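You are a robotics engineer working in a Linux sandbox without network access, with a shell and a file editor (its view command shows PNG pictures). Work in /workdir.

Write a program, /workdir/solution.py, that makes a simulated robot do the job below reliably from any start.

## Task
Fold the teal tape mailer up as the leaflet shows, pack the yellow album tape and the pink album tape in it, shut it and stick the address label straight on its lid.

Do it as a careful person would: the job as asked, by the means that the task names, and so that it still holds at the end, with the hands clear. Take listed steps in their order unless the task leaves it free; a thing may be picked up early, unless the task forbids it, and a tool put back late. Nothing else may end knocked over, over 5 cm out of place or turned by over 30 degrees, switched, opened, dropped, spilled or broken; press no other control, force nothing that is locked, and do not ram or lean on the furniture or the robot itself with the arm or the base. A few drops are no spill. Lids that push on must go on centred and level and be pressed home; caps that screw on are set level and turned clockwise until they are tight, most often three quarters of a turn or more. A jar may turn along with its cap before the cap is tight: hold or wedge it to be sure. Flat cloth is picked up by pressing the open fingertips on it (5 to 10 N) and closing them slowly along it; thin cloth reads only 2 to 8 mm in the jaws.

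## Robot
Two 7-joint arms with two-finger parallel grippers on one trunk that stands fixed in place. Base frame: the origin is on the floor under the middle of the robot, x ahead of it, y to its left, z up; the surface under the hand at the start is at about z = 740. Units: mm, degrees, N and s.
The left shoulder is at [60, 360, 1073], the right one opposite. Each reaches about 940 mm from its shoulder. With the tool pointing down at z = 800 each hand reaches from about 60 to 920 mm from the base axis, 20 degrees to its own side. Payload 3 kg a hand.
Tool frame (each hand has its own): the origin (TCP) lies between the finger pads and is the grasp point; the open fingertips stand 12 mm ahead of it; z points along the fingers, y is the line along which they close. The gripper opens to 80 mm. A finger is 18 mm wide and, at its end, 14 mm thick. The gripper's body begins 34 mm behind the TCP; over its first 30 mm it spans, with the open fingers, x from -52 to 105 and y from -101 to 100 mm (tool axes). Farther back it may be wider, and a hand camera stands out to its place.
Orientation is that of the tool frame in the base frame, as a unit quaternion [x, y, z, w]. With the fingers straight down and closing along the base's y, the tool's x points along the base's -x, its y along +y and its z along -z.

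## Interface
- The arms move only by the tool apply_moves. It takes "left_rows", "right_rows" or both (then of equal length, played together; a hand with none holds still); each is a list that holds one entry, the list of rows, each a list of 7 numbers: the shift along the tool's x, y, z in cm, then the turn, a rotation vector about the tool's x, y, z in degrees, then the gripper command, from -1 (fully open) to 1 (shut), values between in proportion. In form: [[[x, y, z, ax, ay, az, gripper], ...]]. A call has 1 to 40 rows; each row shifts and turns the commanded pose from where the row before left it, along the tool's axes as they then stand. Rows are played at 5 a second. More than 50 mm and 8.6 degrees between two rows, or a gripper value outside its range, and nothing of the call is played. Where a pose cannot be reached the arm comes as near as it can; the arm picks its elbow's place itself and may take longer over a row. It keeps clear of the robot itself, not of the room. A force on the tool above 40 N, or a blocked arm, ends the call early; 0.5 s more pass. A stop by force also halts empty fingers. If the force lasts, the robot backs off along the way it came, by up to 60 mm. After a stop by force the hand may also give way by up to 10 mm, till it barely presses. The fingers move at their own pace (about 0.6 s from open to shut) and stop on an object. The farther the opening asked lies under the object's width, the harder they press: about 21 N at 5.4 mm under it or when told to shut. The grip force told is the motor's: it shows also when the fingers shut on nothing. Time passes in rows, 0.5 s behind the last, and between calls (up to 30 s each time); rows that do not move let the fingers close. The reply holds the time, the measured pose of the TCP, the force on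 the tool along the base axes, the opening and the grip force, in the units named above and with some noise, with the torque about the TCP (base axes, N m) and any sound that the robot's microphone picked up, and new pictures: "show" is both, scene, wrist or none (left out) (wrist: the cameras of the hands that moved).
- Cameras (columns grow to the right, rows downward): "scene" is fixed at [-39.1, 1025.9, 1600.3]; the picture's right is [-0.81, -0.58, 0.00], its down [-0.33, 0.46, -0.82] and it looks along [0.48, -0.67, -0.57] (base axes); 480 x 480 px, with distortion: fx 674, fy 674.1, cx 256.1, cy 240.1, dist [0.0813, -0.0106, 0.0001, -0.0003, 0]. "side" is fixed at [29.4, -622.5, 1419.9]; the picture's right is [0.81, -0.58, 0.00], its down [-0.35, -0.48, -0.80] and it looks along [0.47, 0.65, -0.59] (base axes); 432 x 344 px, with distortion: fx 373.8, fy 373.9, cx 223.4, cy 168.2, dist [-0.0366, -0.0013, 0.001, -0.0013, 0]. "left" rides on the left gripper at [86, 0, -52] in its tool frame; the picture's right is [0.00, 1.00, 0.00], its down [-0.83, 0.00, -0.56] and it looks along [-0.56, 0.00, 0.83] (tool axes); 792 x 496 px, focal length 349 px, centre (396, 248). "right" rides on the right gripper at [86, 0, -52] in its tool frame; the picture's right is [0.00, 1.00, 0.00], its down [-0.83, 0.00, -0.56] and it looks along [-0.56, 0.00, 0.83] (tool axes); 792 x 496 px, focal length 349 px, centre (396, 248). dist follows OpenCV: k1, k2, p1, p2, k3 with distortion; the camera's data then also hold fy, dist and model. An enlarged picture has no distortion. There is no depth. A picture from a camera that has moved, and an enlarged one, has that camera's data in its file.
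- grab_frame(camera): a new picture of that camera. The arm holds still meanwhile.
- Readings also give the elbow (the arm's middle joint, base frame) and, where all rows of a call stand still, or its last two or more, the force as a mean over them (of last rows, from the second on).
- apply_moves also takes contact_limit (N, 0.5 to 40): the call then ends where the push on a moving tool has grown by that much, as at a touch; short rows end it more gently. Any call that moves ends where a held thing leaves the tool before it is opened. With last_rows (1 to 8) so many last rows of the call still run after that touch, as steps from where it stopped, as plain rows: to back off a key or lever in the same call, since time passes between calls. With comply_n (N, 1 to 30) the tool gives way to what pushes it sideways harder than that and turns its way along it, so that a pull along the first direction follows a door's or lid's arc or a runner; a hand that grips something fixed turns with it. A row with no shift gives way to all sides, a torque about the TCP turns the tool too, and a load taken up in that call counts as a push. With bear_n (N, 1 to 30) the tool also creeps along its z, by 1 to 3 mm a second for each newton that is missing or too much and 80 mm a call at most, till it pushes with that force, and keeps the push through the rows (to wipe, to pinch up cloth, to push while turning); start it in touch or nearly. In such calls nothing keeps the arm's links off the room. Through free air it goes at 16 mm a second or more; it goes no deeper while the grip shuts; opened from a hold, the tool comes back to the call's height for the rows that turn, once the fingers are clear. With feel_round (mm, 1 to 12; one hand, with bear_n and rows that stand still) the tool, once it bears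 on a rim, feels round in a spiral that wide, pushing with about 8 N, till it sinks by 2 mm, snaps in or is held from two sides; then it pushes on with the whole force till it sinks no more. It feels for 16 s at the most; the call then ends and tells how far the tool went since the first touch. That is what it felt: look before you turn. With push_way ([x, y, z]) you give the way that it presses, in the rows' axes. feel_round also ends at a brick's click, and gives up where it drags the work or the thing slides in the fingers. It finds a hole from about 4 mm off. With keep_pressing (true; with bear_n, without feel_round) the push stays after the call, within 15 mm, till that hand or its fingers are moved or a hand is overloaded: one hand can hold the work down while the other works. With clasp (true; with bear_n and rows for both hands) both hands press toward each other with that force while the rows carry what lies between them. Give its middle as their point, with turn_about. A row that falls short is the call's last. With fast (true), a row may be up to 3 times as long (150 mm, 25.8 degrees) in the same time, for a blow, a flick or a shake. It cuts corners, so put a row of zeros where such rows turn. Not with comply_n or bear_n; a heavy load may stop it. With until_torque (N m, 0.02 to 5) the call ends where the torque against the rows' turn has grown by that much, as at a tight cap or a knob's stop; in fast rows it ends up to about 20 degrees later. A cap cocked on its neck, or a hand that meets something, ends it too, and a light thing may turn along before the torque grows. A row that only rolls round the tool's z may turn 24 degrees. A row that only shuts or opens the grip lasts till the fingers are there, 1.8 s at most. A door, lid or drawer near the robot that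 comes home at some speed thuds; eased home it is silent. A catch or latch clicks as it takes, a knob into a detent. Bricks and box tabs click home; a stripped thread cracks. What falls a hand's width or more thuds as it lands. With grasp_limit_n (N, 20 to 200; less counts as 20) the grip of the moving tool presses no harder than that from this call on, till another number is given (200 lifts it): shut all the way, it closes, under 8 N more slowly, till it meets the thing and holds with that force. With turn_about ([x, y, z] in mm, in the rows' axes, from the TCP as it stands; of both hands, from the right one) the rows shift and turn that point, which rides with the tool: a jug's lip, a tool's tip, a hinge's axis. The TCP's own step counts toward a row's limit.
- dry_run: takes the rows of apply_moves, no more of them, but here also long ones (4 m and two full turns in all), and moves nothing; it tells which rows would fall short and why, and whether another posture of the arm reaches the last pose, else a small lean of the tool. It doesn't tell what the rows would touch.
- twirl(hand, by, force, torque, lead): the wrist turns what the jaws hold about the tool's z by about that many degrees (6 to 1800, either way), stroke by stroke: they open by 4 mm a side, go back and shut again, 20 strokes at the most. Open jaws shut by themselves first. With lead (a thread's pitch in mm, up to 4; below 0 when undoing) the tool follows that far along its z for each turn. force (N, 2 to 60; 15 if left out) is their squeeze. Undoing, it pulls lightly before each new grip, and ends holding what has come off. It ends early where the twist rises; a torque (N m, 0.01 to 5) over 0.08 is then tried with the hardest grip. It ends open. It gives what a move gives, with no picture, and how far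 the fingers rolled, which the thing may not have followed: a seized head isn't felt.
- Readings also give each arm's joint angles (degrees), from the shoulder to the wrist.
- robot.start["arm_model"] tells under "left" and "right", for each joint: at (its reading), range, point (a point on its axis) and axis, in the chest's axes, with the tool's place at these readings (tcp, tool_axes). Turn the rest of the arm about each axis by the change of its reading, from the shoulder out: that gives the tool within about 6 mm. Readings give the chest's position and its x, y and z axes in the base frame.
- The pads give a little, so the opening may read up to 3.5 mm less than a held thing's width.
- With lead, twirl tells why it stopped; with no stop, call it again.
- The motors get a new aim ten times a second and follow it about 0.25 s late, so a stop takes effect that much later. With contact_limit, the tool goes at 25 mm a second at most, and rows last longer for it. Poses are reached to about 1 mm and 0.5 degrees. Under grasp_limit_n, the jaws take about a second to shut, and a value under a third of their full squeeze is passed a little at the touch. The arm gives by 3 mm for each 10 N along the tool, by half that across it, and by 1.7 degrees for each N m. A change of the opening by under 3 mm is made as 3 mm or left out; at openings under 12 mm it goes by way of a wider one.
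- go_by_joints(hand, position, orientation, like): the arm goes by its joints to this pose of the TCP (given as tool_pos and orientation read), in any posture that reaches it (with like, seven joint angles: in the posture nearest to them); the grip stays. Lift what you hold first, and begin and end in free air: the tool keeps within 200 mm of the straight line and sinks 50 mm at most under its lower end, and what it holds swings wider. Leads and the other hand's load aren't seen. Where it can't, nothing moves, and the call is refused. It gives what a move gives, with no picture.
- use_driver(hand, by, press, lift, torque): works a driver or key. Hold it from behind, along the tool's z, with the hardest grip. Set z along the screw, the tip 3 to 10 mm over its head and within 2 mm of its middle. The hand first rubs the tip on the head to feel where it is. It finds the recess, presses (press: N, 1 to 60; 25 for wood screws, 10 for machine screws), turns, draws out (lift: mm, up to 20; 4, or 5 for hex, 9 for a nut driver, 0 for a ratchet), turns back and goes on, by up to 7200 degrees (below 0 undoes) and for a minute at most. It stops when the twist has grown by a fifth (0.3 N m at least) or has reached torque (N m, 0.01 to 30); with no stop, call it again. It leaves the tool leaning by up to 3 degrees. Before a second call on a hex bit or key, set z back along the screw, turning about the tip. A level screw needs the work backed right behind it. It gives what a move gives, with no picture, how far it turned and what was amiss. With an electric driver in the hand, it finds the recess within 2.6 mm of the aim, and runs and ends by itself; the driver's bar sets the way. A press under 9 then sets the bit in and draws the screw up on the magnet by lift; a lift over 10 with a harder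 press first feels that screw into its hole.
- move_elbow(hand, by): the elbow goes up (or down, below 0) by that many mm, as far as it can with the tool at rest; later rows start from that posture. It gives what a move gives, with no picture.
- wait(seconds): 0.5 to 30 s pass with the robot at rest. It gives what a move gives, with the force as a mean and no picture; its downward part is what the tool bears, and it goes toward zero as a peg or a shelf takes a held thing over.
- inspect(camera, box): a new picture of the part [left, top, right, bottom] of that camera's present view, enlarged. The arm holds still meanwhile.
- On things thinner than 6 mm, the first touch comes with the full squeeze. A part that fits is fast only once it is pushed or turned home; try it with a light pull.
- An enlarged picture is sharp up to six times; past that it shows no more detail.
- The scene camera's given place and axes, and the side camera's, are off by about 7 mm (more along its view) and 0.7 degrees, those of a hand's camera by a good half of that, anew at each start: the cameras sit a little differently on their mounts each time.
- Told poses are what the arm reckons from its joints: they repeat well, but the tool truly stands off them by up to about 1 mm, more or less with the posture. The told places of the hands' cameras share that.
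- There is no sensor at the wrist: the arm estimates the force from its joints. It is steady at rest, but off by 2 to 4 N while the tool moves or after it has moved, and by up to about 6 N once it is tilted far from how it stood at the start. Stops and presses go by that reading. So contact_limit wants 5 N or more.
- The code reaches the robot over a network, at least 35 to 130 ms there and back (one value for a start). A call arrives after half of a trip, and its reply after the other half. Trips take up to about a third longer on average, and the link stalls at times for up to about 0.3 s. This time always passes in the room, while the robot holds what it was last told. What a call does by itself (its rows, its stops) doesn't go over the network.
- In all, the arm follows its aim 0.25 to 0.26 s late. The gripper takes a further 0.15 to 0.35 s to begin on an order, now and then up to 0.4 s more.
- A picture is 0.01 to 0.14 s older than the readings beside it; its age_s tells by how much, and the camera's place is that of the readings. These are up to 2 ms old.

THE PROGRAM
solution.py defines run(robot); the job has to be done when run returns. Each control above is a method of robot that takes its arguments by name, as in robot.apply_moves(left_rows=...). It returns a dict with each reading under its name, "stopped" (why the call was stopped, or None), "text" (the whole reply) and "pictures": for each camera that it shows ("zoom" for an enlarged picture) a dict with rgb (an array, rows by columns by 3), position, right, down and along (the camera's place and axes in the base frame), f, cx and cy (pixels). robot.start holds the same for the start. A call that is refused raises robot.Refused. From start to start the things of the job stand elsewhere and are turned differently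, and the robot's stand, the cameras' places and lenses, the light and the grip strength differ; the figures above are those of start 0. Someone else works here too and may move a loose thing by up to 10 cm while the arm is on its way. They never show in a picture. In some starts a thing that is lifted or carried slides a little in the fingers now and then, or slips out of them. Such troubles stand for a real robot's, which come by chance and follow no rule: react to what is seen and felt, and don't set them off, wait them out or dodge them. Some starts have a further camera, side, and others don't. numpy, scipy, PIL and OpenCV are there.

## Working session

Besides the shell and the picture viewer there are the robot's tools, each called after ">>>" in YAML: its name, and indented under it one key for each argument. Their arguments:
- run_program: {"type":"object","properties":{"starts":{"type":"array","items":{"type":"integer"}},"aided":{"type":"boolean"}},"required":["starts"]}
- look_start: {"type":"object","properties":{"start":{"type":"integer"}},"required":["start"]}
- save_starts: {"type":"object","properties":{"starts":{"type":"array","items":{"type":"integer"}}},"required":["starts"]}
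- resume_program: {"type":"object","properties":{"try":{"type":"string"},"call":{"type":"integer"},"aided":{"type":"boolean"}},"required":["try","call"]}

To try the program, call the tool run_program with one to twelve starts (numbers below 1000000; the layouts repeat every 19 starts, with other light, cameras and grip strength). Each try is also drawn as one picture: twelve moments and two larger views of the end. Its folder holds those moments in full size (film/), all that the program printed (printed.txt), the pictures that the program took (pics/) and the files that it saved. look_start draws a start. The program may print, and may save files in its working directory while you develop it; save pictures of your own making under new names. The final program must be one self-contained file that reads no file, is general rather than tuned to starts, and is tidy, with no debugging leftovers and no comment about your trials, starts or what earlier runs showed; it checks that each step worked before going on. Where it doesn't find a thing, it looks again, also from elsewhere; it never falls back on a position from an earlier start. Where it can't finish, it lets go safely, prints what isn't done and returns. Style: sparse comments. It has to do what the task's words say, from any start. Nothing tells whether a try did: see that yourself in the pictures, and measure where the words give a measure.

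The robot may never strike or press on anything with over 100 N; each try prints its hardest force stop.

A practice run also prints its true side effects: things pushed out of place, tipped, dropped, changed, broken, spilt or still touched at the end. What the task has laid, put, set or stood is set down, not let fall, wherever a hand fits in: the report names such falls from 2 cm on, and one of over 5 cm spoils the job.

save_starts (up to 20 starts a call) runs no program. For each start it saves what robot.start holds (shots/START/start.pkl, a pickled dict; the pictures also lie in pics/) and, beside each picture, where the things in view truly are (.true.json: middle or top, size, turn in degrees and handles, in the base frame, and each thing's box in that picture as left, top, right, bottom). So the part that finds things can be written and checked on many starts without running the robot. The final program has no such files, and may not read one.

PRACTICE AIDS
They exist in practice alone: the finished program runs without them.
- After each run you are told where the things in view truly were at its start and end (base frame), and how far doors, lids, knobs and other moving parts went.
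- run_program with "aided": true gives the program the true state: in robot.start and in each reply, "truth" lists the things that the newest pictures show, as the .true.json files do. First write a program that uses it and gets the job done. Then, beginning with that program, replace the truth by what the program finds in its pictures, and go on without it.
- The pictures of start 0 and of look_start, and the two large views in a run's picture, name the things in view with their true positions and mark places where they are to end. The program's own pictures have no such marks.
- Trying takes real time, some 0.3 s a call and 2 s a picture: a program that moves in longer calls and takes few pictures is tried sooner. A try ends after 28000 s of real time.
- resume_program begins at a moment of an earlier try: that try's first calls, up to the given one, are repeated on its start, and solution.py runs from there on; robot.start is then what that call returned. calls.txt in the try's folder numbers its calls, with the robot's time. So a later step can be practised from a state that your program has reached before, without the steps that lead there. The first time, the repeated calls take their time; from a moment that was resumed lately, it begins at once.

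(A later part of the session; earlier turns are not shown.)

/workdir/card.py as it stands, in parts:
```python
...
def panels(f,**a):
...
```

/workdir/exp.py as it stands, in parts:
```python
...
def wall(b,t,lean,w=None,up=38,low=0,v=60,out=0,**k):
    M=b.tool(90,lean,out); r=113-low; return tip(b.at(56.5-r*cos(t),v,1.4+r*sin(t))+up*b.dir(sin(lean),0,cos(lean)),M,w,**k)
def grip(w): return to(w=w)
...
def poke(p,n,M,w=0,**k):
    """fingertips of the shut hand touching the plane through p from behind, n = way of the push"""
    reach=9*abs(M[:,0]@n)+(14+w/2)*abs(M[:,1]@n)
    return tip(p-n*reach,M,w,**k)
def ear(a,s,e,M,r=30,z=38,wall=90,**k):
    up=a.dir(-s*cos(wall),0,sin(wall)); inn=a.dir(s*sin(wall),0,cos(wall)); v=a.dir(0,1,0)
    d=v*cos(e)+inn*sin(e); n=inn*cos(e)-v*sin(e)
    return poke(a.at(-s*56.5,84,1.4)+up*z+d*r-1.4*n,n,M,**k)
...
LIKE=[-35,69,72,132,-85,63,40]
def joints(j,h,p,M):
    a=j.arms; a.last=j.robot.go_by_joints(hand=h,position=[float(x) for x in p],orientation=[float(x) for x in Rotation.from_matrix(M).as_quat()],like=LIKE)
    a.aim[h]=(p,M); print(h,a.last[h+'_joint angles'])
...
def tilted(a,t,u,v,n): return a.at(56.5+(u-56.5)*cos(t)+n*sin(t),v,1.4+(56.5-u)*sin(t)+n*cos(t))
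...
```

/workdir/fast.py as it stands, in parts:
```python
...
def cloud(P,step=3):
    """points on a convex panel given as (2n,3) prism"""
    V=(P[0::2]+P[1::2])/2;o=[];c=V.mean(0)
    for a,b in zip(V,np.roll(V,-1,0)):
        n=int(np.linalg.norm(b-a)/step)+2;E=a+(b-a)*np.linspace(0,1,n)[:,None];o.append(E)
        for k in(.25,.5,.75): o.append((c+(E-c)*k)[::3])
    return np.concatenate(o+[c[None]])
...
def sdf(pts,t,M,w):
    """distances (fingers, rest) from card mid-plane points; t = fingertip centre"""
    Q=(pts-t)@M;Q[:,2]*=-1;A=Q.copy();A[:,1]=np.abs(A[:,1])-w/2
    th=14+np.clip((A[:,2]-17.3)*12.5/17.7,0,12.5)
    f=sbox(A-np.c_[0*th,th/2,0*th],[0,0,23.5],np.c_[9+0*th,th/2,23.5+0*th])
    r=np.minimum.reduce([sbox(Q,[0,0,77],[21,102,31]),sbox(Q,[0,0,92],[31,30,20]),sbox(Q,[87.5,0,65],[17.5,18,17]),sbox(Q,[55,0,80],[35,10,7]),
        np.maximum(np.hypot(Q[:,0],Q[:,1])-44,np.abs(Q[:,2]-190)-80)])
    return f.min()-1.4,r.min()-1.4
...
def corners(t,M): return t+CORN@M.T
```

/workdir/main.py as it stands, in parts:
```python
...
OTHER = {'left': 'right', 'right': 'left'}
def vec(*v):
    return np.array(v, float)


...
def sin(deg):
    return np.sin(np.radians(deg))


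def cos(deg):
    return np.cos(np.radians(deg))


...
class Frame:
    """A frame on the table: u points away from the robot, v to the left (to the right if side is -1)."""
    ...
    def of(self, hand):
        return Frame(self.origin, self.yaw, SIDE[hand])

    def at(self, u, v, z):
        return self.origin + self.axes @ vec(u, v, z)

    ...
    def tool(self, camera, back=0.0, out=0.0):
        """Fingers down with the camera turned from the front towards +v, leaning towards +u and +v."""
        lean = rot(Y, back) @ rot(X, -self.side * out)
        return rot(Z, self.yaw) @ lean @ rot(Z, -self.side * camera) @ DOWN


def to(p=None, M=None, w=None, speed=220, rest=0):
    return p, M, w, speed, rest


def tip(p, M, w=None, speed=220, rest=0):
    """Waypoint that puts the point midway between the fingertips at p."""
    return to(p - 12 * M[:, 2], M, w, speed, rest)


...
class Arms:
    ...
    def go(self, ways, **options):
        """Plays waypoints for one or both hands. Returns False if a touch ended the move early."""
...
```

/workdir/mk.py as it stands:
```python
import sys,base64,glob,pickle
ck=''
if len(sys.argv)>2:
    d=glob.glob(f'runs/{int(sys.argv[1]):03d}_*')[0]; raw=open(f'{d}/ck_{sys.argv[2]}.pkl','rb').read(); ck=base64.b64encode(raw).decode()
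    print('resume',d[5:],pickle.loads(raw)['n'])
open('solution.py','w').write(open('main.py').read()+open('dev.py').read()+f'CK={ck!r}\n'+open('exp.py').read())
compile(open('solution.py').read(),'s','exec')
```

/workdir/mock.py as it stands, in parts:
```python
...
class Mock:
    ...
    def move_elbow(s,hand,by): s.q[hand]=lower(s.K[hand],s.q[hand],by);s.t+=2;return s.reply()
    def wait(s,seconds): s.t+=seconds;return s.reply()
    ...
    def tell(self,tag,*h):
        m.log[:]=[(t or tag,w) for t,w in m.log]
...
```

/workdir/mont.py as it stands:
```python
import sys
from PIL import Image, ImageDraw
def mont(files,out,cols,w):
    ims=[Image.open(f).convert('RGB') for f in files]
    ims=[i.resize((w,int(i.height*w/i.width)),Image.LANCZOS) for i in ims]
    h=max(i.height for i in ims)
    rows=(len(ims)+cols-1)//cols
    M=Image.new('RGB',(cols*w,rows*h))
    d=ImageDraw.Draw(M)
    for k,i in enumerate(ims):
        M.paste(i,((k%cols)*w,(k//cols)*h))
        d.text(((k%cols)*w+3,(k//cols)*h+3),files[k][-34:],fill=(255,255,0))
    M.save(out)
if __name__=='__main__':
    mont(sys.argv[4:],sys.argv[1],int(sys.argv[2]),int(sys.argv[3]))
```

```bash
cd /workdir; ls runs | tail -12; ls runs/038*/ runs/038*/pics | head -60; cat card.py fast.py; cat t5.py | head -60
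```

```text
028_start0
029_start0
030_start0
031_start0
032_start0
033_start0
034_start0
035_start0
036_start0
037_start0
038_start0
039_start0
runs/038_start0/:
calls.txt
ck_down.pkl
ck_r90.pkl
film
film.png
pics
printed.txt
solution.py

runs/038_start0/pics:
118_zoom.json
118_zoom.png
import numpy as np,cv2
from scipy.spatial.transform import Rotation as R
from scipy.spatial import ConvexHull
def _T(p,ax,deg):
    M=R.from_rotvec(np.array(ax,float)*np.radians(deg)).as_matrix();T=np.eye(4);T[:3,:3]=M;p=np.array([*p,1.4]);T[:3,3]=p-M@p;return T
def panels(f,**a):
    g=lambda k:a.get(k,0);o={}
    def put(n,T,P):
        Q=np.array([(u,v,z,1) for u,v in P for z in(0,2.8)],float)@T.T;o[n]=np.array([f.at(*q[:3]) for q in Q])
    rect=lambda a,b,c,d:[(a,c),(a,d),(b,d),(b,c)]
    F=_T((56.5,0),(0,1,0),g('t'));put('floor',F,rect(-56.5,56.5,-88,88))
    FW=F@_T((-56.5,0),(0,1,0),g('fw'));put('fw',FW,rect(-117.5,-58,-85.5,85.5))
    BW=F@_T((56.5,0),(0,-1,0),g('bw'));put('bw',BW,rect(58,117,-85.5,85.5))
    LD=BW@_T((117,0),(0,-1,0),g('lid'));put('lid',LD,rect(118,227,-77.5,77.5))
    put('tuck',LD@_T((227,0),(0,-1,0),g('tuck')),[(228,-73),(275,-73),(282.5,-60),(282.5,60),(275,73),(228,73)])
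    for s,c in((1,'l'),(-1,'r')):
        m=lambda P:[(u,s*v) for u,v in P];H=lambda v,k:_T((0,s*v),(s,0,0),g(c+k))
        E=[(60,85),(60,137),(100,137),(115.5,113),(115.5,85)]
        put(c+'fe',FW@H(84,'fe'),m([(-u,v) for u,v in E]));put(c+'be',BW@H(84,'be'),m(E))
        put(c+'w',LD@H(76,'w'),m([(120,78),(140,115),(165,129),(203,129),(221,78)]))
        O=F@H(88,'o');put(c+'o',O,m(rect(-58,58,89,149)));T=O@H(149.5,'t');put(c+'t',T,m(rect(-54,54,150,155.5)))
        put(c+'i',T@H(156,'i'),m([(-54,157),(54,157),(51,215.5),(39,218),(-39,218),(-51,215.5)]))
    return o
def draw(parts,centre,az,el,sc=1.0,size=400):
    d=np.array([np.cos(np.radians(el))*np.cos(np.radians(az)),np.cos(np.radians(el))*np.sin(np.radians(az)),-np.sin(np.radians(el))])
    r=np.cross(d,[0,0,1]);r/=np.linalg.norm(r);w=np.cross(d,r);im=np.full((size,size,3),255,np.uint8);zb=np.full((size,size),1e9);yy,xx=np.mgrid[:size,:size]
    for P,col in parts:
        Q=(P-centre)@np.array([r,w,d]).T*sc+[size/2,size/2,0];H=ConvexHull(Q,qhull_options='QJ')
        for t,e in zip(H.simplices,H.equations):
            if e[2]>-1e-3: continue
            m=np.zeros((size,size),np.uint8);cv2.fillConvexPoly(m,np.round(Q[t,:2]).astype(np.int32),1);k=m>0
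            z=np.clip(-(e[0]*xx[k]+e[1]*yy[k]+e[3])/e[2],Q[t,2].min(),Q[t,2].max());n=z<zb[k];i=(yy[k][n],xx[k][n]);zb[i]=z[n]
            im[i]=np.array(col)*(0.45+0.55*abs(e[:3]@[.35,.55,.76]))
    return im
import numpy as np
from card import panels
def cloud(P,step=3):
    """points on a convex panel given as (2n,3) prism"""
    V=(P[0::2]+P[1::2])/2;o=[];c=V.mean(0)
    for a,b in zip(V,np.roll(V,-1,0)):
        n=int(np.linalg.norm(b-a)/step)+2;E=a+(b-a)*np.linspace(0,1,n)[:,None];o.append(E)
        for k in(.25,.5,.75): o.append((c+(E-c)*k)[::3])
    return np.concatenate(o+[c[None]])
def sbox(Q,c,h):
    d=np.abs(Q-c)-h;return np.linalg.norm(np.maximum(d,0),axis=-1)+np.minimum(d.max(-1),0)
def sdf(pts,t,M,w):
    """distances (fingers, rest) from card mid-plane points; t = fingertip centre"""
    Q=(pts-t)@M;Q[:,2]*=-1;A=Q.copy();A[:,1]=np.abs(A[:,1])-w/2
    th=14+np.clip((A[:,2]-17.3)*12.5/17.7,0,12.5)
    f=sbox(A-np.c_[0*th,th/2,0*th],[0,0,23.5],np.c_[9+0*th,th/2,23.5+0*th])
    r=np.minimum.reduce([sbox(Q,[0,0,77],[21,102,31]),sbox(Q,[0,0,92],[31,30,20]),sbox(Q,[87.5,0,65],[17.5,18,17]),sbox(Q,[55,0,80],[35,10,7]),
        np.maximum(np.hypot(Q[:,0],Q[:,1])-44,np.abs(Q[:,2]-190)-80)])
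    return f.min()-1.4,r.min()-1.4
import itertools
CORN=np.array([*itertools.product((-21,21),(-102,102),(46,108)),*itertools.product((70,105),(-18,18),(48,82))],float)*[1,1,-1]
def corners(t,M): return t+CORN@M.T
from fast import *
from main import *
f=Frame((0,0,0),0)
def env(t,M):
    C=corners(t,M);m=np.maximum(228-C[:,1],C[:,2]-80).min();return min(m+8,C[:,2].min()-5)
# entry: finger behind the ear, sweep inward from outside
for bw in (62,):
  P=panels(f,bw=bw,fw=90);E=cloud(P['lbe'],2);W=np.concatenate([cloud(P[k]) for k in('lw','lid','bw','tuck')]);F=np.concatenate([cloud(P[k]) for k in('fw','lfe')])
  res=[]
  for c,b,o,v,z in itertools.product((0,20,35,50,65,80),(-50,-40,-30,-20),(-10,0,10,20,30),(126,131),(14,22,30,38)):
    M=f.tool(c,b,o)
    for u in range(70,125,2):
        t=vec(u,v,z)
        if sdf(E,t,M,0)[0]>3 and u>56+z/np.tan(np.radians(bw))+8: break
    # overlap: must still hit the ear when 6 mm further out
    if min(sdf(E,t+vec(-d,7,0),M,0)[0] for d in(10,20,30))>-1: continue
    res.append((round(min(min(sdf(W,t,M,0)),sdf(E,t,M,0)[1],min(sdf(F,t,M,0))),1),round(env(t,M)),c,b,o,u,v,z))
  for r in sorted(res,key=lambda r:-min(r[:2]))[:25]: print(r)
```

View /workdir/start0/pics/000_scene.png

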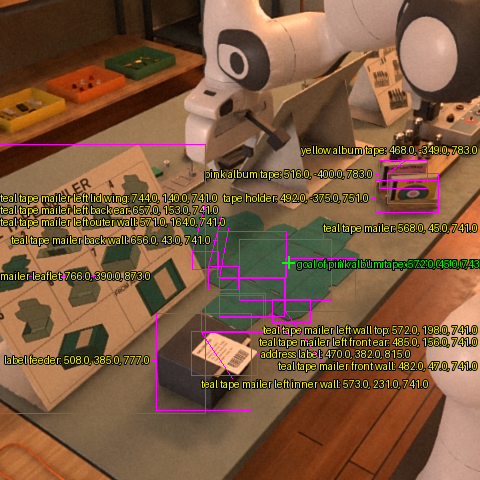

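```bash
cd /workdir; cat > t6.py <<'E'
from fast import *
from main import *
f=Frame((0,0,0),0)
def scan(path,P,names,w=0):
    C={k:cloud(P[k],2) for k in names}
    for (p,a),(q,b) in zip(path,path[1:]):
        o={k:99 for k in names};far=0;low=99
        for s in np.linspace(0,1,8):
            t=vec(*p)*(1-s)+vec(*q)*s;M=f.tool(*(vec(*a)*(1-s)+vec(*b)*s))
            for k in names:o[k]=min(o[k],*sdf(C[k],t,M,w))
            K=corners(t,M);far=max(far,*K[K[:,2]<85][:,1],0);low=min(low,K[:,2].min())
        print(q,b,{k:round(v) for k,v in o.items() if v<25},'far',round(far),'low',round(low))
if __name__=='__main__':
  for bw in (58,65,72):
    P=panels(f,bw=bw,fw=90);print(bw)
    a=(35,-20,30)
    scan([((20,140,110),a),((50,150,62),a),((100,152,52),a),((104,128,38),a)],P,['lbe','lw','lid','lfe','fw'])
E
python3 t6.py; grep -v '^\[' runs/033*/printed.txt | cut -c1-220; cat runs/037*/printed.txt | cut -c1-200
```

```text
58
(50, 150, 62) (35, -20, 30) {} far 256 low 40
(100, 152, 52) (35, -20, 30) {'lbe': 14, 'lw': 25} far 258 low 30
(104, 128, 38) (35, -20, 30) {'lbe': 1, 'lw': 13} far 258 low 16
65
(50, 150, 62) (35, -20, 30) {} far 256 low 40
(100, 152, 52) (35, -20, 30) {'lbe': 13} far 258 low 30
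(104, 128, 38) (35, -20, 30) {'lbe': 6, 'lw': 6} far 258 low 16
72
(50, 150, 62) (35, -20, 30) {} far 256 low 40
(100, 152, 52) (35, -20, 30) {'lbe': 12, 'lw': 16} far 258 low 30
(104, 128, 38) (35, -20, 30) {'lbe': 10, 'lw': -1} far 258 low 16
left [-82.6, -65.7, 72.5, 132.2, 60.5, 85.9, -82.3] [101.7, 74.0, 1226.0]
right [-34.8, 68.7, 72.0, 132.2, -84.9, 62.8, 2.6] [354.0, -469.1, 1164.0]
fe #47 t84 L(-78.9,113.5,39.7) F(0,1,2) w0.0 R(-56.3,-60.5,37.7) F(1,-0,-0) w2.9 box(1,-1,4) y0 t2 bw=66 fw=88
fe10 #48 t85 L(-63.2,114.3,39.4) F(-2,0,3) w0.0 R(-56.1,-60.5,37.6) F(1,-1,-0) w2.9 box(2,-1,4) y0 t2 bw=66 fw=88 lfe=4
fe45 #49 t86 L(-46.9,115.9,39.1) F(-4,-2,2) w0.0 R(-55.2,-59.9,37.7) F(4,1,-0) w3.6 box(7,-5,4) y-4 t2 bw=66 fw=87 lfe=14
fe90 #50 t87 L(-25.3,97.8,39.1) F(-2,1,2) w0.0 R(-55.9,-61.2,37.9) F(2,-2,0) w3.2 box(5,-4,4) y-3 t2 bw=66 fw=87 lfe=86
fe135 #51 t88 L(-22.5,73.5,39.2) F(0,2,1) w0.0 R(-56.7,-60.9,37.9) F(0,-2,1) w2.9 box(2,-2,4) y-1 t2 bw=66 fw=87 lfe=137
be #54 t94 L(97.6,130.2,37.0) F(1,6,5) w0.0 R(-56.6,-62.2,37.4) F(-2,-4,1) w2.9 box(2,-4,4) y-2 t2 fw=88 lbe=4 lfe=76
be5 #56 t95 L(81.4,120.4,37.8) F(1,11,14) w0.0 R(-57.5,-62.9,37.3) F(-3,-8,1) w3.1 box(2,-7,4) y-2 t2 fw=90 lbe=23 lfe=76 llw=-6 low=2
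be40 #57 t96 L(57.3,115.9,39.5) F(2,1,0) w0.0 R(-56.6,-60.6,37.9) F(0,-1,0) w2.9 box(2,-3,4) y-1 t1 bw=77 fw=89 lbe=46 lfe=76 llw=-3
be90 #58 t97 L(30.6,100.1,40.8) F(2,1,2) w0.0 R(-56.9,-60.6,37.8) F(-1,-1,1) w2.9 box(0,-2,4) y0 t1 bw=83 fw=89 lbe=88 lfe=76 llw=-2
be135 #59 t98 L(32.1,72.8,44.0) F(1,1,1) w0.0 R(-56.5,-60.7,37.9) F(0,-1,0) w2.9 box(1,-3,4) y0 t1 bw=79 fw=89 lbe=132 lfe=76 lid=-2 llw=-2
ears #62 t103 L(0.4,174.4,49.7) F(-0,-1,1) w0.0 R(-71.6,-60.5,34.2) F(0,1,-0) w2.9 box(0,-3,4) y-1 t1 fw=64 lbe=72 lfe=76 llw=-2
tilt #66 t112 L(-90.0,199.4,89.9) F(-0,0,2) w0.0 R(-29.7,-60.4,102.3) F(0,-1,-2) w2.9 box(11,-2,36) y0 t36 bw=68 fw=64 lfe=76
under #67 t114 L(-42.1,198.6,34.8) F(-0,-1,2) w0.0 R(-29.8,-60.3,102.3) F(-0,-1,-2) w2.9 box(10,-2,36) y0 t37 fw=63 lbe=72 lfe=76
l10 #68 t115 L(-23.5,200.6,58.7) F(-3,-1,2) w0.0 R(-29.5,-60.2,102.5) F(2,0,-2) w2.9 box(11,-2,36) y0 t37 fw=63 lbe=72 lfe=76 liw=2 low=5 lwt=2
l25 #69 t116 L(-8.7,195.7,80.4) F(-2,-1,0) w0.0 R(-29.5,-60.4,102.5) F(2,-1,-2) w2.9 box(11,-2,36) y-1 t38 fw=62 lbe=72 lfe=76 liw=4 low=16 lwt=5
l45 #70 t117 L(11.9,176.0,104.6) F(-3,0,1) w0.0 R(-29.5,-60.3,102.6) F(3,-1,-2) w2.9 box(12,-2,36) y-1 t38 fw=62 lbe=72 lfe=76 liw=5 low=36 lwt=6
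l65 #71 t118 L(29.5,145.0,123.7) F(-1,0,1) w0.0 R(-29.6,-60.6,102.5) F(2,-1,-1) w2.9 box(12,-2,36) y-1 t38 fw=62 lbe=74 lfe=76 liw=5 low=60 lwt=6
l80 #72 t120 L(38.2,118.0,131.3) F(-1,0,2) w0.0 R(-29.6,-60.7,102.5) F(2,-2,-1) w2.9 box(11,-2,36) y-1 t38 fw=62 lbe=82 lfe=82 liw=5 low=76 lwt=6
l92 #73 t120 L(42.0,94.3,134.8) F(-1,1,3) w0.0 R(-29.5,-60.5,102.5) F(2,-1,-0) w2.9 box(11,-2,36) y-1 t38 fw=62 lbe=90 lfe=90 liw=4 low=90 lwt=5
l102 #74 t121 L(43.1,73.6,134.0) F(-1,4,2) w0.0 R(-29.7,-60.9,102.4) F(2,-3,-1) w2.9 box(12,-3,36) y-1 t37 fw=62 lbe=111 lfe=110 liw=8 low=100 lwt=11
rel #76 t123 L(-7.8,192.9,131.3) F(1,-0,3) w0.0 R(-29.4,-60.2,102.4) F(1,0,-1) w2.9 box(11,-1,36) y0 t37 bw=62 fw=63 lfe=76 low=47
flat #77 t126 L(-59.4,204.9,109.6) F(0,-1,2) w0.0 R(-70.7,-60.4,32.0) F(1,1,0) w2.9 box(1,-1,2) y0 t1 bw=63 fw=64 lfe=76 low=46
[ck lifted #77]
r60 #78 t127 L(0.3,167.0,87.1) F(-0,3,3) w0.0 R(-70.8,-60.8,31.3) F(1,1,-1) w2.9 box(0,-2,2) y0 t0 fw=65 lbe=72 lfe=76 llw=-2 low=56
r78 #79 t128 L(0.4,131.7,94.5) F(-0,-0,2) w0.0 R(-70.8,-60.5,31.5) F(2,0,1) w2.9 box(1,-2,2) y0 t0 fw=65 lbe=79 lfe=80 liw=5 llw=-2 low=71 lwt=7
r90 #80 t130 L(0.3,124.5,91.6) F(-1,1,2) w35.8 R(-70.9,-60.6,31.7) F(2,1,1) w2.9 box(0,-2,2) y0 t0 fw=64 lbe=86 lfe=86 liw=5 llw=-2 low=84 lwt=7
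up #81 t131 L(0.4,124.6,91.8) F(0,-1,2) w35.8 R(-56.7,-61.0,35.2) F(0,-1,-1) w2.9 box(1,-2,2) y0 t1 fw=89 lbe=86 lfe=89 liw=4 llw=-2 low=84 lwt=6
[ck r90 #82]
v77 #83 t132 L(0.6,102.9,91.0) F(0,2,0) w35.1 R(-57.0,-61.3,35.5) F(-0,-3,-0) w2.9 box(1,-2,3) y0 t1 fw=89 lbe=91 lfe=90 liw=11 llw=-2 low=90 lwt=16
v63 #84 t133 L(0.5,88.7,80.4) F(-2,4,4) w35.1 R(-56.9,-61.8,34.8) F(0,-3,-1) w2.9 box(1,-3,2) y-1 t0 bw=63 fw=89 lbe=95 lfe=90 liw=13 llw=-2 low=90 lwt=42
v52 #85 t134 L(1.4,78.2,66.0) F(-2,6,8) w34.9 R(-56.7,-62.1,34.2) F(1,-6,-3) w2.9 box(2,-4,2) y-1 t0 bw=63 fw=89 lbe=99 lfe=90 liw=24 llw=-2 low=90 lwt=61
v47 #86 t135 L(1.8,72.8,47.4) F(-1,-2,8) w39.1 R(-56.9,-61.1,34.2) F(1,-3,-4) w2.9 box(2,-3,2) y-1 t0 bw=63 fw=89 lbe=93 lfe=90 liw=91 llw=-2 low=90 lwt=36
v57 #87 t137 L(1.6,72.9,44.9) F(-2,-4,32) w30.0 R(-56.8,-60.8,34.0) F(2,-0,-5) w2.9 box(2,-2,1) y-1 t0 bw=63 fw=89 lbe=89 lfe=90 liw=105 llw=-2 low=89 lwt=30
[ck down #88]
FAILED stopped in row 3 (left hand): the force on the tool passed its limit at 42 N (the readings are from after the stop); the commanded pose is now the measured one
fail #89 t138 L(1.9,72.6,45.4) F(1,0,5) w29.5 R(-56.6,-61.0,34.2) F(2,-2,-2) w2.9 box(2,-3,2) y-1 t0 bw=63 fw=89 lbe=89 lfe=90 liw=106 llw=-2 low=89 lwt=28
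```

```bash
cd /workdir; cat > s3.py <<'E'
def back_ear(j,h):
    a=j.box.of(h); M=a.tool(0,0,20); M1=a.tool(35,-20,30)
    j.go({h:[tip(a.at(20,130,110),M1,0),tip(a.at(55,145,62),M1),tip(a.at(98,147,52),M1),tip(a.at(102,129,38),M1,speed=100)]}); j.tell('be',h)
    for e,wl,N in ((5,72,a.tool(35,-18,28)),(40,80,a.tool(30,-15,22)),(90,85,a.tool(15,-12,20)),(138,80,a.tool(0,-10,20))):
        j.go({h:[ear(a,-1,e,N,wall=wl,speed=70)]}); j.tell(f'be{e}',h)
    j.arms.wait(3)
    j.go({h:[tip(a.at(10,85,45),M),tip(a.at(0,110,90),M)]}); j.tell('bef',h)
def front_ear(j,h,e1=140):
    a=j.box.of(h); M=a.tool(0,0,20)
    j.go({h:[tip(a.at(-85,130,110),M,0),tip(a.at(-80,115,40),M)]})
    for e in (10,45,90,e1):
        j.go({h:[ear(a,1,e,M,speed=70)]}); j.tell(f'fe{e}',h)
    j.arms.wait(3)
    j.go({h:[tip(a.at(-15,85,45),M),tip(a.at(0,110,90),M)]}); j.tell('fef',h)
def hold(j,h,t=0,lean=0,w=None,dz=0,**k):
    return wall(j.box.of(h),t,lean,w,up=j.up+dz,v=j.v,out=j.out,**k)
def lift(j,A,t=35):
    B=OTHER[A]; a,b=j.box.of(A),j.box.of(B)
    def peg(th,out,d=18,r=112,**k):
        M=a.tool(10,-25,out); P=tilted(a,t,-52,88+r*cos(th),r*sin(th)); n=tilted(a,t,0,-sin(th),cos(th))-tilted(a,t,0,0,0)
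        n-=M[:,2]*(n@M[:,2]); n/=np.linalg.norm(n)
        return poke(P+d*M[:,2]-2*n,n,M,**k)
    M=a.tool(10,-25,0)
    j.go({A:[tip(a.at(-90,200,90),M,0)],B:[hold(j,B,0,-25,speed=70)]+[hold(j,B,tt,tt-25,speed=70) for tt in (t/2,t)]}); j.tell('tilt',A,B)
    j.go({A:[peg(-5,0,-15),peg(-4,0,speed=80)]})
    j.go({A:[peg(th,o,speed=70) for th,o in ((10,0),(25,5),(45,15),(65,20),(80,20),(92,20),(102,20))]}); j.tell('l',A,B)
    j.arms.wait(2)
    j.go({A:[peg(70,20),peg(45,15),peg(40,15,-20)]})
    j.go({A:[tip(a.at(-60,205,110),a.tool(0,0,10))],B:[hold(j,B,tt,tt-25,dz=-3*(tt==0),speed=70) for tt in (t/2,3,0)]}); j.tell('flat',A,B)
E
cat > e1.py <<'E'
def experiment(j):
    A,B='left','right'; a,b=j.box.of(A),j.box.of(B)
    j.arms.last=j.robot.move_elbow(hand=B,by=-170)
    j.go({B:[grip(12),wall(b,0,0,up=j.up+3,out=20),to(w=0,rest=3)]}); j.up+=3
    LIKE[6]=60
    w=tip(a.at(-20,200,200),a.tool(35,0,10)); joints(j,A,w[0],w[1])
    j.mark('q0')
    back_ear(j,A)
    j.zoom('scene',size=400)
    j.mark('q1')
    j.up,j.v,j.out=17,76,12
    j.go({A:[tip(a.at(-56.5,95,100),a.tool(90,0,12),24),hold(j,A,dz=45),hold(j,A,lean=-4,dz=4,speed=80),to(w=0,rest=3)]}); j.tell('pinch',A,B)
    j.zoom('scene',size=400)
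    j.go({B:[grip(16),to(rest=1),tip(b.at(-56.5,85,100),b.tool(90,0,20)),tip(b.at(-70,130,120),b.tool(0,0,20),0)],A:[hold(j,A,lean=-4,dz=2)]}); j.tell('rel',A,B)
    j.up+=2
    j.mark('q2')
    front_ear(j,B,150); back_ear(j,B)
    j.mark('q3')
    lift(j,B)
    j.zoom('side',size=450)
    j.mark('q4')
E
cat s1.py s2.py s3.py e1.py > exp.py; python3 mk.py 31 turned
```

```text
resume 031_start0 43
```

>>> resume_program:
  try: "031_start0"
  call: 43
  aided: true

```text
start 0: the program ran to its end; ended at 136 s after 35 calls; force stops 0; side effects: tape mailer front is still touched; tape mailer left front ear is still touched; picture: runs/040_start0/film.png
truly, at the start (base frame, mm): teal tape mailer middle [568.0, 45.0, 741.0], turned -91.0 degrees; yellow album tape middle [468.0, -349.0, 783.0], turned -136.0 degrees; teal tape mailer inside top [572.0, 45.0, 743.0], turned -91.0 degrees; pink album tape middle [516.0, -400.0, 783.0], turned -136.0 degrees; address label middle [470.0, 382.0, 815.0], turned -85.0 degrees; teal tape mailer left wall top middle [572.0, 198.0, 741.0], turned to 0.0 degrees (shut 90.0, open 0.0); teal tape mailer left outer wall middle [571.0, 164.0, 741.0], turned to -0.0 degrees (shut 90.0, open 0.0); teal tape mailer left inner wall middle [573.0, 231.0, 741.0], turned to 0.0 degrees (shut 90.0, open 0.0); teal tape mailer left back ear middle [657.0, 153.0, 741.0], turned to 0.0 degrees (shut 90.0, open 0.0); teal tape mailer left front ear middle [485.0, 156.0, 741.0], turned to -0.0 degrees (shut 90.0, open 0.0); tape holder middle [492.0, -375.0, 751.0], turned -136.0 degrees; teal tape mailer left lid wing middle [744.0, 140.0, 741.0], turned to 0.0 degrees (shut 90.0, open 0.0); mailer leaflet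 middle [766.0, 390.0, 873.0], turned -88.0 degrees; teal tape mailer back wall middle [656.0, 43.0, 741.0], turned to -0.0 degrees (shut 90.0, open 0.0); label feeder middle [508.0, 385.0, 777.0], turned -85.0 degrees; teal tape mailer front wall middle [482.0, 47.0, 741.0], turned to 0.0 degrees (shut 90.0, open 0.0)
truly, at the end (base frame, mm): teal tape mailer middle [471.0, 18.0, 748.0], turned -89.0 degrees; yellow album tape middle [468.0, -349.0, 783.0], turned -136.0 degrees; teal tape mailer inside top [475.0, 18.0, 750.0], turned -89.0 degrees; pink album tape middle [516.0, -400.0, 783.0], turned -136.0 degrees; address label middle [470.0, 382.0, 815.0], turned -85.0 degrees; teal tape mailer left front ear middle [403.0, 128.0, 767.0], turned to 6.2 degrees (shut 90.0, open 0.0); teal tape mailer left outer wall middle [469.0, 136.0, 741.0], turned to 4.2 degrees (shut 90.0, open 0.0); teal tape mailer front wall middle [401.0, 19.0, 775.0], turned to 64.5 degrees (shut 90.0, open 0.0); teal tape mailer left wall top middle [469.0, 170.0, 742.0], turned to 1.3 degrees (shut 90.0, open 0.0); teal tape mailer left back ear middle [518.0, 114.0, 777.0], turned to 69.2 degrees (shut 90.0, open 0.0); teal tape mailer right front ear middle [404.0, -91.0, 782.0], turned to 0.6 degrees (shut 90.0, open 0.0); teal tape mailer right inner wall middle [474.0, -168.0, 759.0], turned to 0.4 degrees (shut 90.0, open 0.0); teal tape mailer left inner wall middle [468.0, 203.0, 743.0], turned to 1.3 degrees (shut 90.0, open 0.0); teal tape mailer right wall top middle [473.0, -135.0, 757.0], turned to -0.0 degrees (shut 90.0, open 0.0); teal tape mailer right outer wall middle [473.0, -101.0, 756.0], turned to -1.6 degrees (shut 90.0, open 0.0); teal tape mailer back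 wall middle [541.0, 21.0, 776.0], turned to 64.1 degrees (shut 90.0, open 0.0)
truly, parts that move: teal tape mailer left wall top turns from 90 (shut) to 0 (open) degrees: 0 at the start, -0.1 to 1.7 on the way, 1.3 at the end; teal tape mailer left outer wall turns from 90 (shut) to 0 (open) degrees: -0 at the start, -0 to 9.7 on the way, 4.2 at the end; teal tape mailer left inner wall turns from 90 (shut) to 0 (open) degrees: 0 at the start, -0.1 to 1.4 on the way, 1.3 at the end; teal tape mailer left back ear turns from 90 (shut) to 0 (open) degrees: 0 at the start, 0 to 125.2 on the way, 69.2 at the end; teal tape mailer left front ear turns from 90 (shut) to 0 (open) degrees: -0 at the start, -0.4 to 25.8 on the way, 6.2 at the end; teal tape mailer left lid wing turns from 90 (shut) to 0 (open) degrees: 0 at the start, -5.9 to 0.2 on the way, -1.5 at the end; teal tape mailer back wall turns from 90 (shut) to 0 (open) degrees: -0 at the start, -0 to 86.2 on the way, 64.1 at the end; teal tape mailer front wall turns from 90 (shut) to 0 (open) degrees: 0 at the start, 0 to 88.8 on the way, 64.5 at the end
left [-87.5, 60.4, 100.6, 149.2, -60.0, 61.4, 22.8]
[ck q0 #46]
be #47 t80 L(101.9,128.7,38.0) F(-0,0,2) w0.0 box(2,-6,6) y0 t4 bw=65 fw=86
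be5 #48 t81 L(81.8,117.9,36.2) F(3,7,10) w0.0 box(1,-7,6) y-1 t4 bw=74 fw=86 lbe=21 llw=-6
be40 #49 t82 L(56.7,118.3,39.0) F(1,1,1) w0.0 box(1,-5,6) y0 t4 bw=79 fw=86 lbe=41 llw=-3
be90 #50 t83 L(29.9,100.9,41.6) F(1,1,1) w0.0 box(1,-5,6) y0 t4 bw=86 fw=86 lbe=79 llw=-2
be138 #51 t84 L(31.9,71.9,44.0) F(0,2,2) w0.0 box(2,-6,6) y0 t4 bw=81 fw=86 lbe=125 llw=-2
bef #53 t89 L(-0.7,110.7,89.8) F(0,-0,-0) w0.0 box(2,-6,6) y0 t4 fw=86 lbe=70 llw=-2
[ck q1 #54]
pinch #55 t94 L(-57.7,75.9,22.3) F(2,1,4) w3.1 R(-56.1,-60.1,36.9) F(-1,-3,-2) w3.2 box(1,-5,6) y1 t3 bw=74 fw=85 lbe=70 lfe=2
rel #57 t98 L(-57.6,76.4,20.3) F(-2,-0,2) w2.9 R(-68.9,-129.7,119.9) F(1,0,-1) w0.0 box(0,-6,4) y0 t2 bw=74 fw=84 lbe=70
[ck q2 #57]
fe10 #59 t101 R(-64.1,-115.9,40.0) F(0,0,-0) w0.0 box(3,-4,4) y2 t2 fw=84 lbe=70 lfe=2 rfe=6
fe45 #60 t102 R(-48.1,-117.3,40.5) F(-1,-1,-1) w0.0 box(9,1,4) y6 t2 fw=84 lbe=70 lfe=7 rfe=9
fe90 #61 t103 R(-26.8,-99.0,40.1) F(-3,-4,-1) w0.0 box(19,11,5) y15 t2 fw=85 lbe=70 lfe=16 rfe=4
fe150 #62 t104 R(-19.8,-78.3,43.0) F(10,-37,8) w0.0 box(21,26,7) y18 t3 fw=88 lbe=70 lfe=19 low=3
fef #64 t109 R(0.2,-109.3,90.6) F(-1,-1,0) w0.0 box(-1,-8,4) y0 t2 fw=84 lbe=70
be #65 t112 R(103.4,-131.0,38.3) F(1,-5,2) w0.0 box(5,-2,4) y4 t2 fw=84 lbe=70 lfe=4 rbe=2
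be5 #66 t113 R(81.8,-116.6,32.7) F(2,-4,-1) w0.0 box(14,6,5) y11 t2 fw=85 lbe=70 lfe=12 rbe=34
be40 #67 t114 R(56.8,-119.1,39.5) F(2,-1,0) w0.0 box(6,-3,5) y4 t2 fw=84 lbe=70 lfe=6 low=2 rbe=53
be90 #68 t115 R(29.5,-100.7,42.6) F(1,-2,-2) w0.0 box(0,-7,5) y0 t2 fw=84 lbe=70 rbe=100
be138 #69 t116 R(32.4,-72.2,45.2) F(1,-3,-0) w0.0 box(1,-7,5) y1 t2 bw=73 fw=84 lbe=70 rbe=136
bef #71 t121 R(0.7,-110.5,90.6) F(2,0,-3) w0.0 box(1,-7,5) y0 t2 fw=84 lbe=70 rbe=76
[ck q3 #71]
tilt #72 t124 R(-89.9,-200.6,90.6) F(-0,2,0) w0.0 L(-33.1,75.9,85.0) F(-1,0,2) w2.9 box(10,-7,37) y0 t37 bw=68 fw=63 lbe=70
l #74 t130 R(43.4,-74.8,134.8) F(0,-1,1) w0.0 L(-33.1,76.3,84.6) F(2,0,3) w6.6 box(49,13,59) y30 t36 fw=72 lbe=69 lfe=26 low=10 rbe=76 rfe=2
flat #77 t136 R(-59.4,-205.9,110.4) F(1,-2,-0) w0.0 L(-64.0,75.2,17.4) F(-1,-3,10) w3.4 box(1,-9,8) y1 t4 bw=64 fw=64 lbe=69 lfe=6 low=4 row=-2
[ck q4 #78]
```

```bash
cd /workdir; python3 mont.py v/m.png 3 420 runs/040*/pics/*zoom.png; cat geo.py | head -50
```

```text
import numpy as np,itertools
from scipy.optimize import nnls
from kin import *
def boxp(x,y,z): return np.array(list(itertools.product(x,y,z)),float)
def cyl(a,b,r,n=12):
    a,b=np.array(a,float),np.array(b,float);d=(b-a)/np.linalg.norm(b-a);e=np.cross(d,[.3,.5,.8]);e/=np.linalg.norm(e);f=np.cross(d,e)
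    t=np.arange(n)*2*np.pi/n;c=r*(np.cos(t)[:,None]*e+np.sin(t)[:,None]*f);return np.r_[a+c,b+c]
def dist(A,B):
    D=(A[:,None]-B[None]).reshape(-1,3);big=1e4
    w,_=nnls(np.r_[D.T,np.full((1,len(D)),big)],np.array([0,0,0,big]));return np.linalg.norm(D.T@w/w.sum())
def hand(w):
    o={}
    for s,n in((1,'f+'),(-1,'f-')):
        o[n]=boxp((-9,9),(s*w/2,s*(w/2+14)),(12,-5.3))
        o[n+'u']=np.r_[boxp((-9,9),(s*w/2,s*(w/2+14)),(-5.3,)),boxp((-10,10),(s*w/2,s*(w/2+26.5)),(-23,-35))]
    o['body']=np.r_[boxp((-19,19),(-101,100),(-35,)),boxp((-22,22),(-103,100),(-60,-95)),boxp((-31,31),(-30,30),(-60,-100))]
    o['cam']=boxp((70,105),(-18,18),(-36,-70))
    o['brk']=boxp((20,90),(-10,10),(-62,-75))
    o['l7']=cyl((0,0,-100),(0,0,-160),44)
    return o
def place(o,p,M): return {k:p+v@M.T for k,v in o.items()}
def arm(K,q,w,sgn=None):
    sgn=sgn or (-1 if K.P[0,1]>0 else 1)
    x,M,P,A=K.fk(q);o=place(hand(w),x,M)
    y=A[5]*sgn;z=P[5]-P[3];a=A[4]*np.sign(A[4]@z)
    t=-M[:,2];c7=x+t*210
    o['l6a']=cyl(c7-t*50,c7+t*82,46);o['l6b']=cyl(P[5]-y*44,P[5]+y*56,48)
    o['l6']=np.r_[o.pop('l6a'),o.pop('l6b')]
    o['l5p']=np.r_[cyl(P[5]+y*55,P[5]+y*125,50),cyl(P[5]-a*140+y*50,P[5]-a*140+y*100,25)]
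    o['l5']=cyl(P[5]-a*170,P[5]-a*330,56)
    return o
def closest(a,b,lim=120):
    best=(1e9,)
    for i,A in a.items():
        for k,B in b.items():
            gap=np.linalg.norm(np.maximum(0,np.maximum(A.min(0)-B.max(0),B.min(0)-A.max(0))))
            if gap<min(best[0],lim): best=min(best,(round(dist(A,B),1),i,k))
    return best
```

View /workdir/v/m.png

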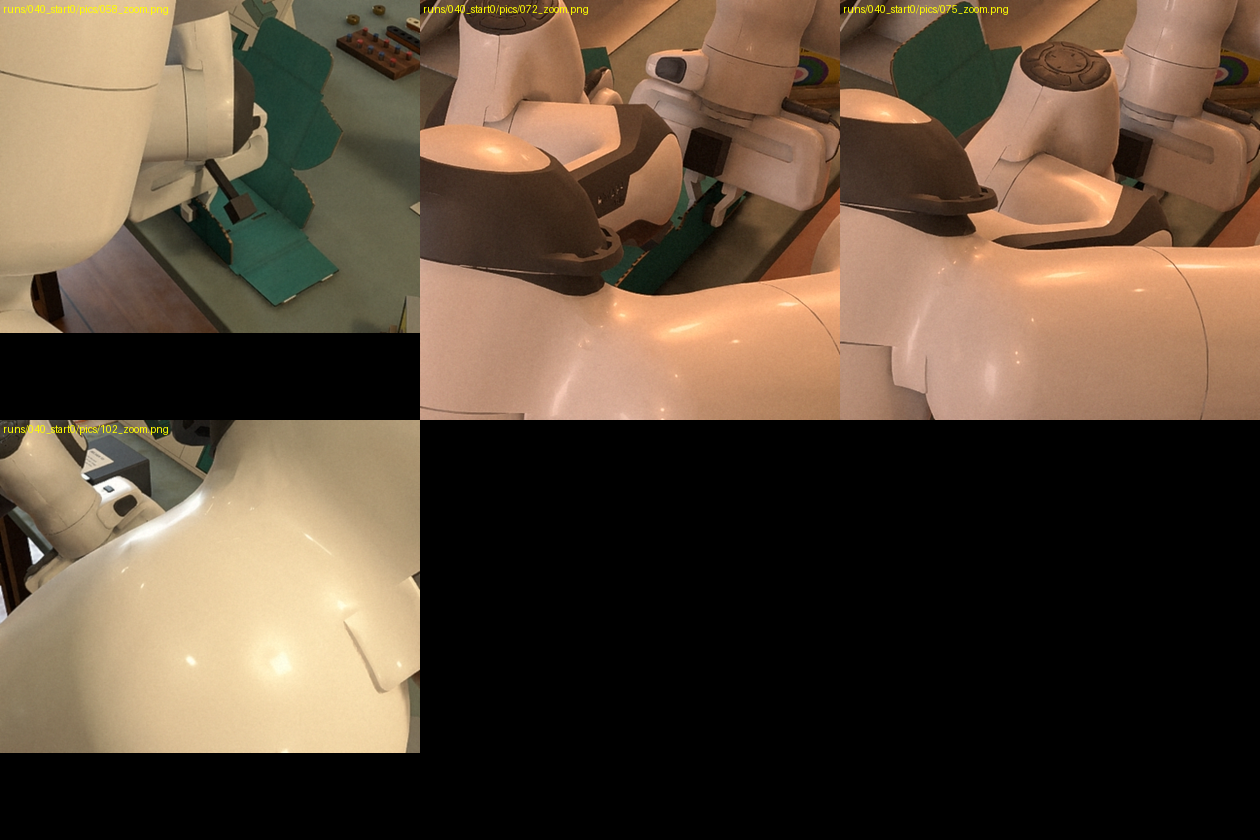

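```bash
cd /workdir
sed -i 's/j.go({h:\[ear(a,1,e,M,speed=70)\]})/j.go({h:[ear(a,1,e,M,r=35 if e<100 else 30,speed=70)]})/; s/tip(a.at(-85,130,110),M,0),tip(a.at(-80,115,40),M)/tip(a.at(-85,130,110),M,0),tip(a.at(-80,119,40),M)/' s3.py
cat > e1.py <<'E'
def experiment(j):
    A,B='left','right'; a,b=j.box.of(A),j.box.of(B)
    j.arms.last=j.robot.move_elbow(hand=B,by=-170)
    LIKE[6]=60
    w=tip(a.at(-20,200,200),a.tool(35,0,10)); joints(j,A,w[0],w[1]); j.tell('q0',B)
    back_ear(j,A)
    j.mark('q1')
    j.up,j.v,j.out=17,66,10
    j.go({A:[tip(a.at(-56.5,85,100),a.tool(90,0,10),24),hold(j,A,dz=45),hold(j,A,lean=-3,dz=5,speed=80),to(w=0,rest=3)]}); j.tell('pinch',A,B)
    j.go({B:[grip(16),to(rest=1),tip(b.at(-56.5,65,100),b.tool(90,0,5)),tip(b.at(-70,130,120),b.tool(0,0,20),0)],A:[to(rest=3),hold(j,A,lean=-3,dz=3)]}); j.tell('rel',A,B)
    j.up+=4
    j.mark('q2')
    front_ear(j,B,150); back_ear(j,B)
    j.mark('q3')
    lift(j,B)
    j.snap('left')
    j.mark('q4')
E
cat s1.py s2.py s3.py e1.py > exp.py; python3 mk.py 31 turned
```

```text
resume 031_start0 43
```

>>> resume_program:
  try: "031_start0"
  call: 43
  aided: true

```text
start 0: the program ran to its end; ended at 132 s after 32 calls; force stops 0; side effects: tape mailer front is still touched; picture: runs/041_start0/film.png
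truly, at the start (base frame, mm): teal tape mailer middle [568.0, 45.0, 741.0], turned -91.0 degrees; yellow album tape middle [468.0, -349.0, 783.0], turned -136.0 degrees; teal tape mailer inside top [572.0, 45.0, 743.0], turned -91.0 degrees; pink album tape middle [516.0, -400.0, 783.0], turned -136.0 degrees; address label middle [470.0, 382.0, 815.0], turned -85.0 degrees; teal tape mailer left wall top middle [572.0, 198.0, 741.0], turned to 0.0 degrees (shut 90.0, open 0.0); teal tape mailer left outer wall middle [571.0, 164.0, 741.0], turned to -0.0 degrees (shut 90.0, open 0.0); teal tape mailer left inner wall middle [573.0, 231.0, 741.0], turned to 0.0 degrees (shut 90.0, open 0.0); teal tape mailer left back ear middle [657.0, 153.0, 741.0], turned to 0.0 degrees (shut 90.0, open 0.0); teal tape mailer left front ear middle [485.0, 156.0, 741.0], turned to -0.0 degrees (shut 90.0, open 0.0); tape holder middle [492.0, -375.0, 751.0], turned -136.0 degrees; teal tape mailer left lid wing middle [744.0, 140.0, 741.0], turned to 0.0 degrees (shut 90.0, open 0.0); mailer leaflet middle [766.0, 390.0, 873.0], turned -88.0 degrees; teal tape mailer back wall middle [656.0, 43.0, 741.0], turned to -0.0 degrees (shut 90.0, open 0.0); label feeder middle [508.0, 385.0, 777.0], turned -85.0 degrees; teal tape mailer front wall middle [482.0, 47.0, 741.0], turned to 0.0 degrees (shut 90.0, open 0.0)
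truly, at the end (base frame, mm): teal tape mailer middle [471.0, 26.0, 743.0], turned -90.0 degrees; yellow album tape middle [468.0, -349.0, 783.0], turned -136.0 degrees; teal tape mailer inside top [475.0, 26.0, 744.0], turned -90.0 degrees; pink album tape middle [516.0, -400.0, 783.0], turned -136.0 degrees; address label middle [470.0, 382.0, 815.0], turned -85.0 degrees; teal tape mailer left front ear middle [403.0, 136.0, 768.0], turned to 0.9 degrees (shut 90.0, open 0.0); teal tape mailer front wall middle [401.0, 27.0, 770.0], turned to 64.1 degrees (shut 90.0, open 0.0); teal tape mailer left outer wall middle [472.0, 145.0, 742.0], turned to 1.0 degrees (shut 90.0, open 0.0); teal tape mailer right inner wall middle [470.0, -123.0, 821.0], turned to 1.3 degrees (shut 90.0, open 0.0); teal tape mailer left wall top middle [472.0, 178.0, 742.0], turned to 0.7 degrees (shut 90.0, open 0.0); teal tape mailer right wall top middle [470.0, -104.0, 794.0], turned to 1.3 degrees (shut 90.0, open 0.0); teal tape mailer left back ear middle [523.0, 118.0, 779.0], turned to 73.1 degrees (shut 90.0, open 0.0); teal tape mailer left inner wall middle [472.0, 212.0, 742.0], turned to 0.3 degrees (shut 90.0, open 0.0); teal tape mailer right front ear middle [423.0, -62.0, 781.0], turned to 82.2 degrees (shut 90.0, open 0.0); teal tape mailer right outer wall middle [470.0, -82.0, 768.0], turned to 49.9 degrees (shut 90.0, open 0.0); teal tape mailer back wall middle [543.0, 25.0, 769.0], turned to 58.4 degrees (shut 90.0, open 0.0)
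truly, parts that move: teal tape mailer left wall top turns from 90 (shut) to 0 (open) degrees: 0 at the start, 0 to 0.7 on the way, 0.7 at the end; teal tape mailer left outer wall turns from 90 (shut) to 0 (open) degrees: -0 at the start, -0 to 2.5 on the way, 1 at the end; teal tape mailer left inner wall turns from 90 (shut) to 0 (open) degrees: 0 at the start, 0 to 0.3 on the way, 0.3 at the end; teal tape mailer left back ear turns from 90 (shut) to 0 (open) degrees: 0 at the start, 0 to 132.2 on the way, 73.1 at the end; teal tape mailer left front ear turns from 90 (shut) to 0 (open) degrees: -0 at the start, -0 to 0.9 on the way, 0.9 at the end; teal tape mailer left lid wing turns from 90 (shut) to 0 (open) degrees: 0 at the start, -7.4 to 0 on the way, -1.5 at the end; teal tape mailer back wall turns from 90 (shut) to 0 (open) degrees: -0 at the start, -0 to 92.1 on the way, 58.4 at the end; teal tape mailer front wall turns from 90 (shut) to 0 (open) degrees: 0 at the start, 0 to 89.9 on the way, 64.1 at the end
left [-87.2, 60.8, 100.4, 149.1, -60.1, 61.7, 22.8]
q0 #45 t72 R(-56.1,-60.0,35.1) F(0,-2,-0) w2.7 box(1,-1,2) y0 t0 bw=66 fw=89
be #46 t76 L(102.6,129.5,37.9) F(1,-0,2) w0.0 box(2,-1,2) y0 t1 bw=62 fw=89
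be5 #47 t77 L(82.5,119.7,38.5) F(1,11,14) w0.0 box(1,-3,2) y-1 t0 bw=71 fw=90 lbe=20 llw=-7
be40 #48 t78 L(57.3,118.9,40.3) F(0,0,3) w0.0 box(2,-1,2) y0 t1 bw=77 fw=89 lbe=44 llw=-5
be90 #49 t79 L(30.2,100.5,41.7) F(1,0,2) w0.0 box(1,-1,2) y0 t1 bw=83 fw=90 lbe=88 llw=-2
be138 #50 t80 L(32.1,71.6,45.1) F(-1,1,1) w0.0 box(2,-1,2) y0 t1 bw=78 fw=89 lbe=132 lid=-2 llw=-2
bef #52 t85 L(-0.5,110.9,90.1) F(0,-1,0) w0.0 box(2,-1,2) y0 t1 fw=89 lbe=74 llw=-2
[ck q1 #52]
pinch #53 t90 L(-57.4,67.0,23.2) F(2,-0,2) w2.9 R(-56.8,-60.0,35.0) F(-3,-1,0) w2.7 box(0,0,2) y1 t1 bw=74 fw=88 lbe=74
rel #54 t95 L(-57.7,66.4,22.1) F(0,-0,1) w2.9 R(-68.8,-129.6,120.5) F(0,-1,-1) w0.0 box(0,-1,2) y0 t0 bw=74 fw=86 lbe=74
[ck q2 #54]
fe10 #56 t98 R(-62.9,-120.6,40.4) F(-2,-1,-1) w0.0 box(2,0,2) y1 t0 fw=86 lbe=74 rfe=10
fe45 #57 t98 R(-44.0,-120.8,40.2) F(-3,-0,-0) w0.0 box(7,4,2) y5 t0 fw=86 lbe=74 rfe=21
fe90 #58 t100 R(-20.9,-99.1,40.6) F(0,-2,-1) w0.0 box(4,3,2) y3 t0 fw=86 lbe=74 rfe=87
fe150 #59 t101 R(-27.5,-66.2,40.9) F(2,-2,-1) w0.0 box(1,0,2) y0 t0 bw=72 fw=86 lbe=74 rfe=146
fef #61 t106 R(0.2,-110.9,90.4) F(-1,0,-1) w0.0 box(1,0,2) y0 t0 fw=86 lbe=74 rfe=82
be #62 t109 R(102.3,-129.4,37.6) F(1,-0,-1) w0.0 box(1,-1,2) y0 t0 fw=86 lbe=74
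be5 #63 t110 R(82.1,-116.7,34.3) F(1,-2,2) w0.0 box(1,0,1) y0 t0 fw=86 lbe=74 rbe=11 rfe=82
be40 #64 t111 R(57.1,-119.3,39.3) F(2,-2,-2) w0.0 box(0,0,2) y0 t1 fw=87 lbe=74 rbe=26 rfe=82
be90 #65 t112 R(32.1,-103.7,43.1) F(4,-8,0) w0.0 box(0,0,5) y0 t2 fw=87 lbe=74 low=2 rbe=76 rfe=82 rlw=15
be138 #66 t113 R(35.4,-76.4,45.8) F(6,-11,1) w0.0 box(8,9,5) y7 t2 bw=92 fw=87 lbe=74 low=2 rbe=105 rfe=82 rlw=38
bef #68 t118 R(0.5,-110.4,90.5) F(1,0,0) w0.0 box(0,-2,5) y0 t3 fw=86 lbe=73 low=2 rbe=60 rfe=82 rlw=24
[ck q3 #68]
tilt #69 t121 R(-89.3,-201.6,90.7) F(-0,0,-0) w0.0 L(-32.4,66.6,87.2) F(-1,0,1) w2.9 box(12,-2,37) y1 t35 bw=68 fw=65 lbe=73 low=2 rfe=82
l #71 t126 R(44.0,-74.8,134.9) F(-0,-3,-1) w0.0 L(-31.9,67.2,87.8) F(-0,3,2) w2.9 box(14,-1,38) y2 t35 fw=64 lbe=73 low=2 rbe=108 rfe=112 riw=7 row=100 rwt=10
flat #74 t132 R(-59.3,-205.9,111.1) F(-1,-0,-1) w0.0 L(-64.1,66.4,20.3) F(0,-1,9) w2.9 box(1,-1,3) y-1 t1 bw=58 fw=64 lbe=73 rfe=82 row=50
[ck q4 #75]
```

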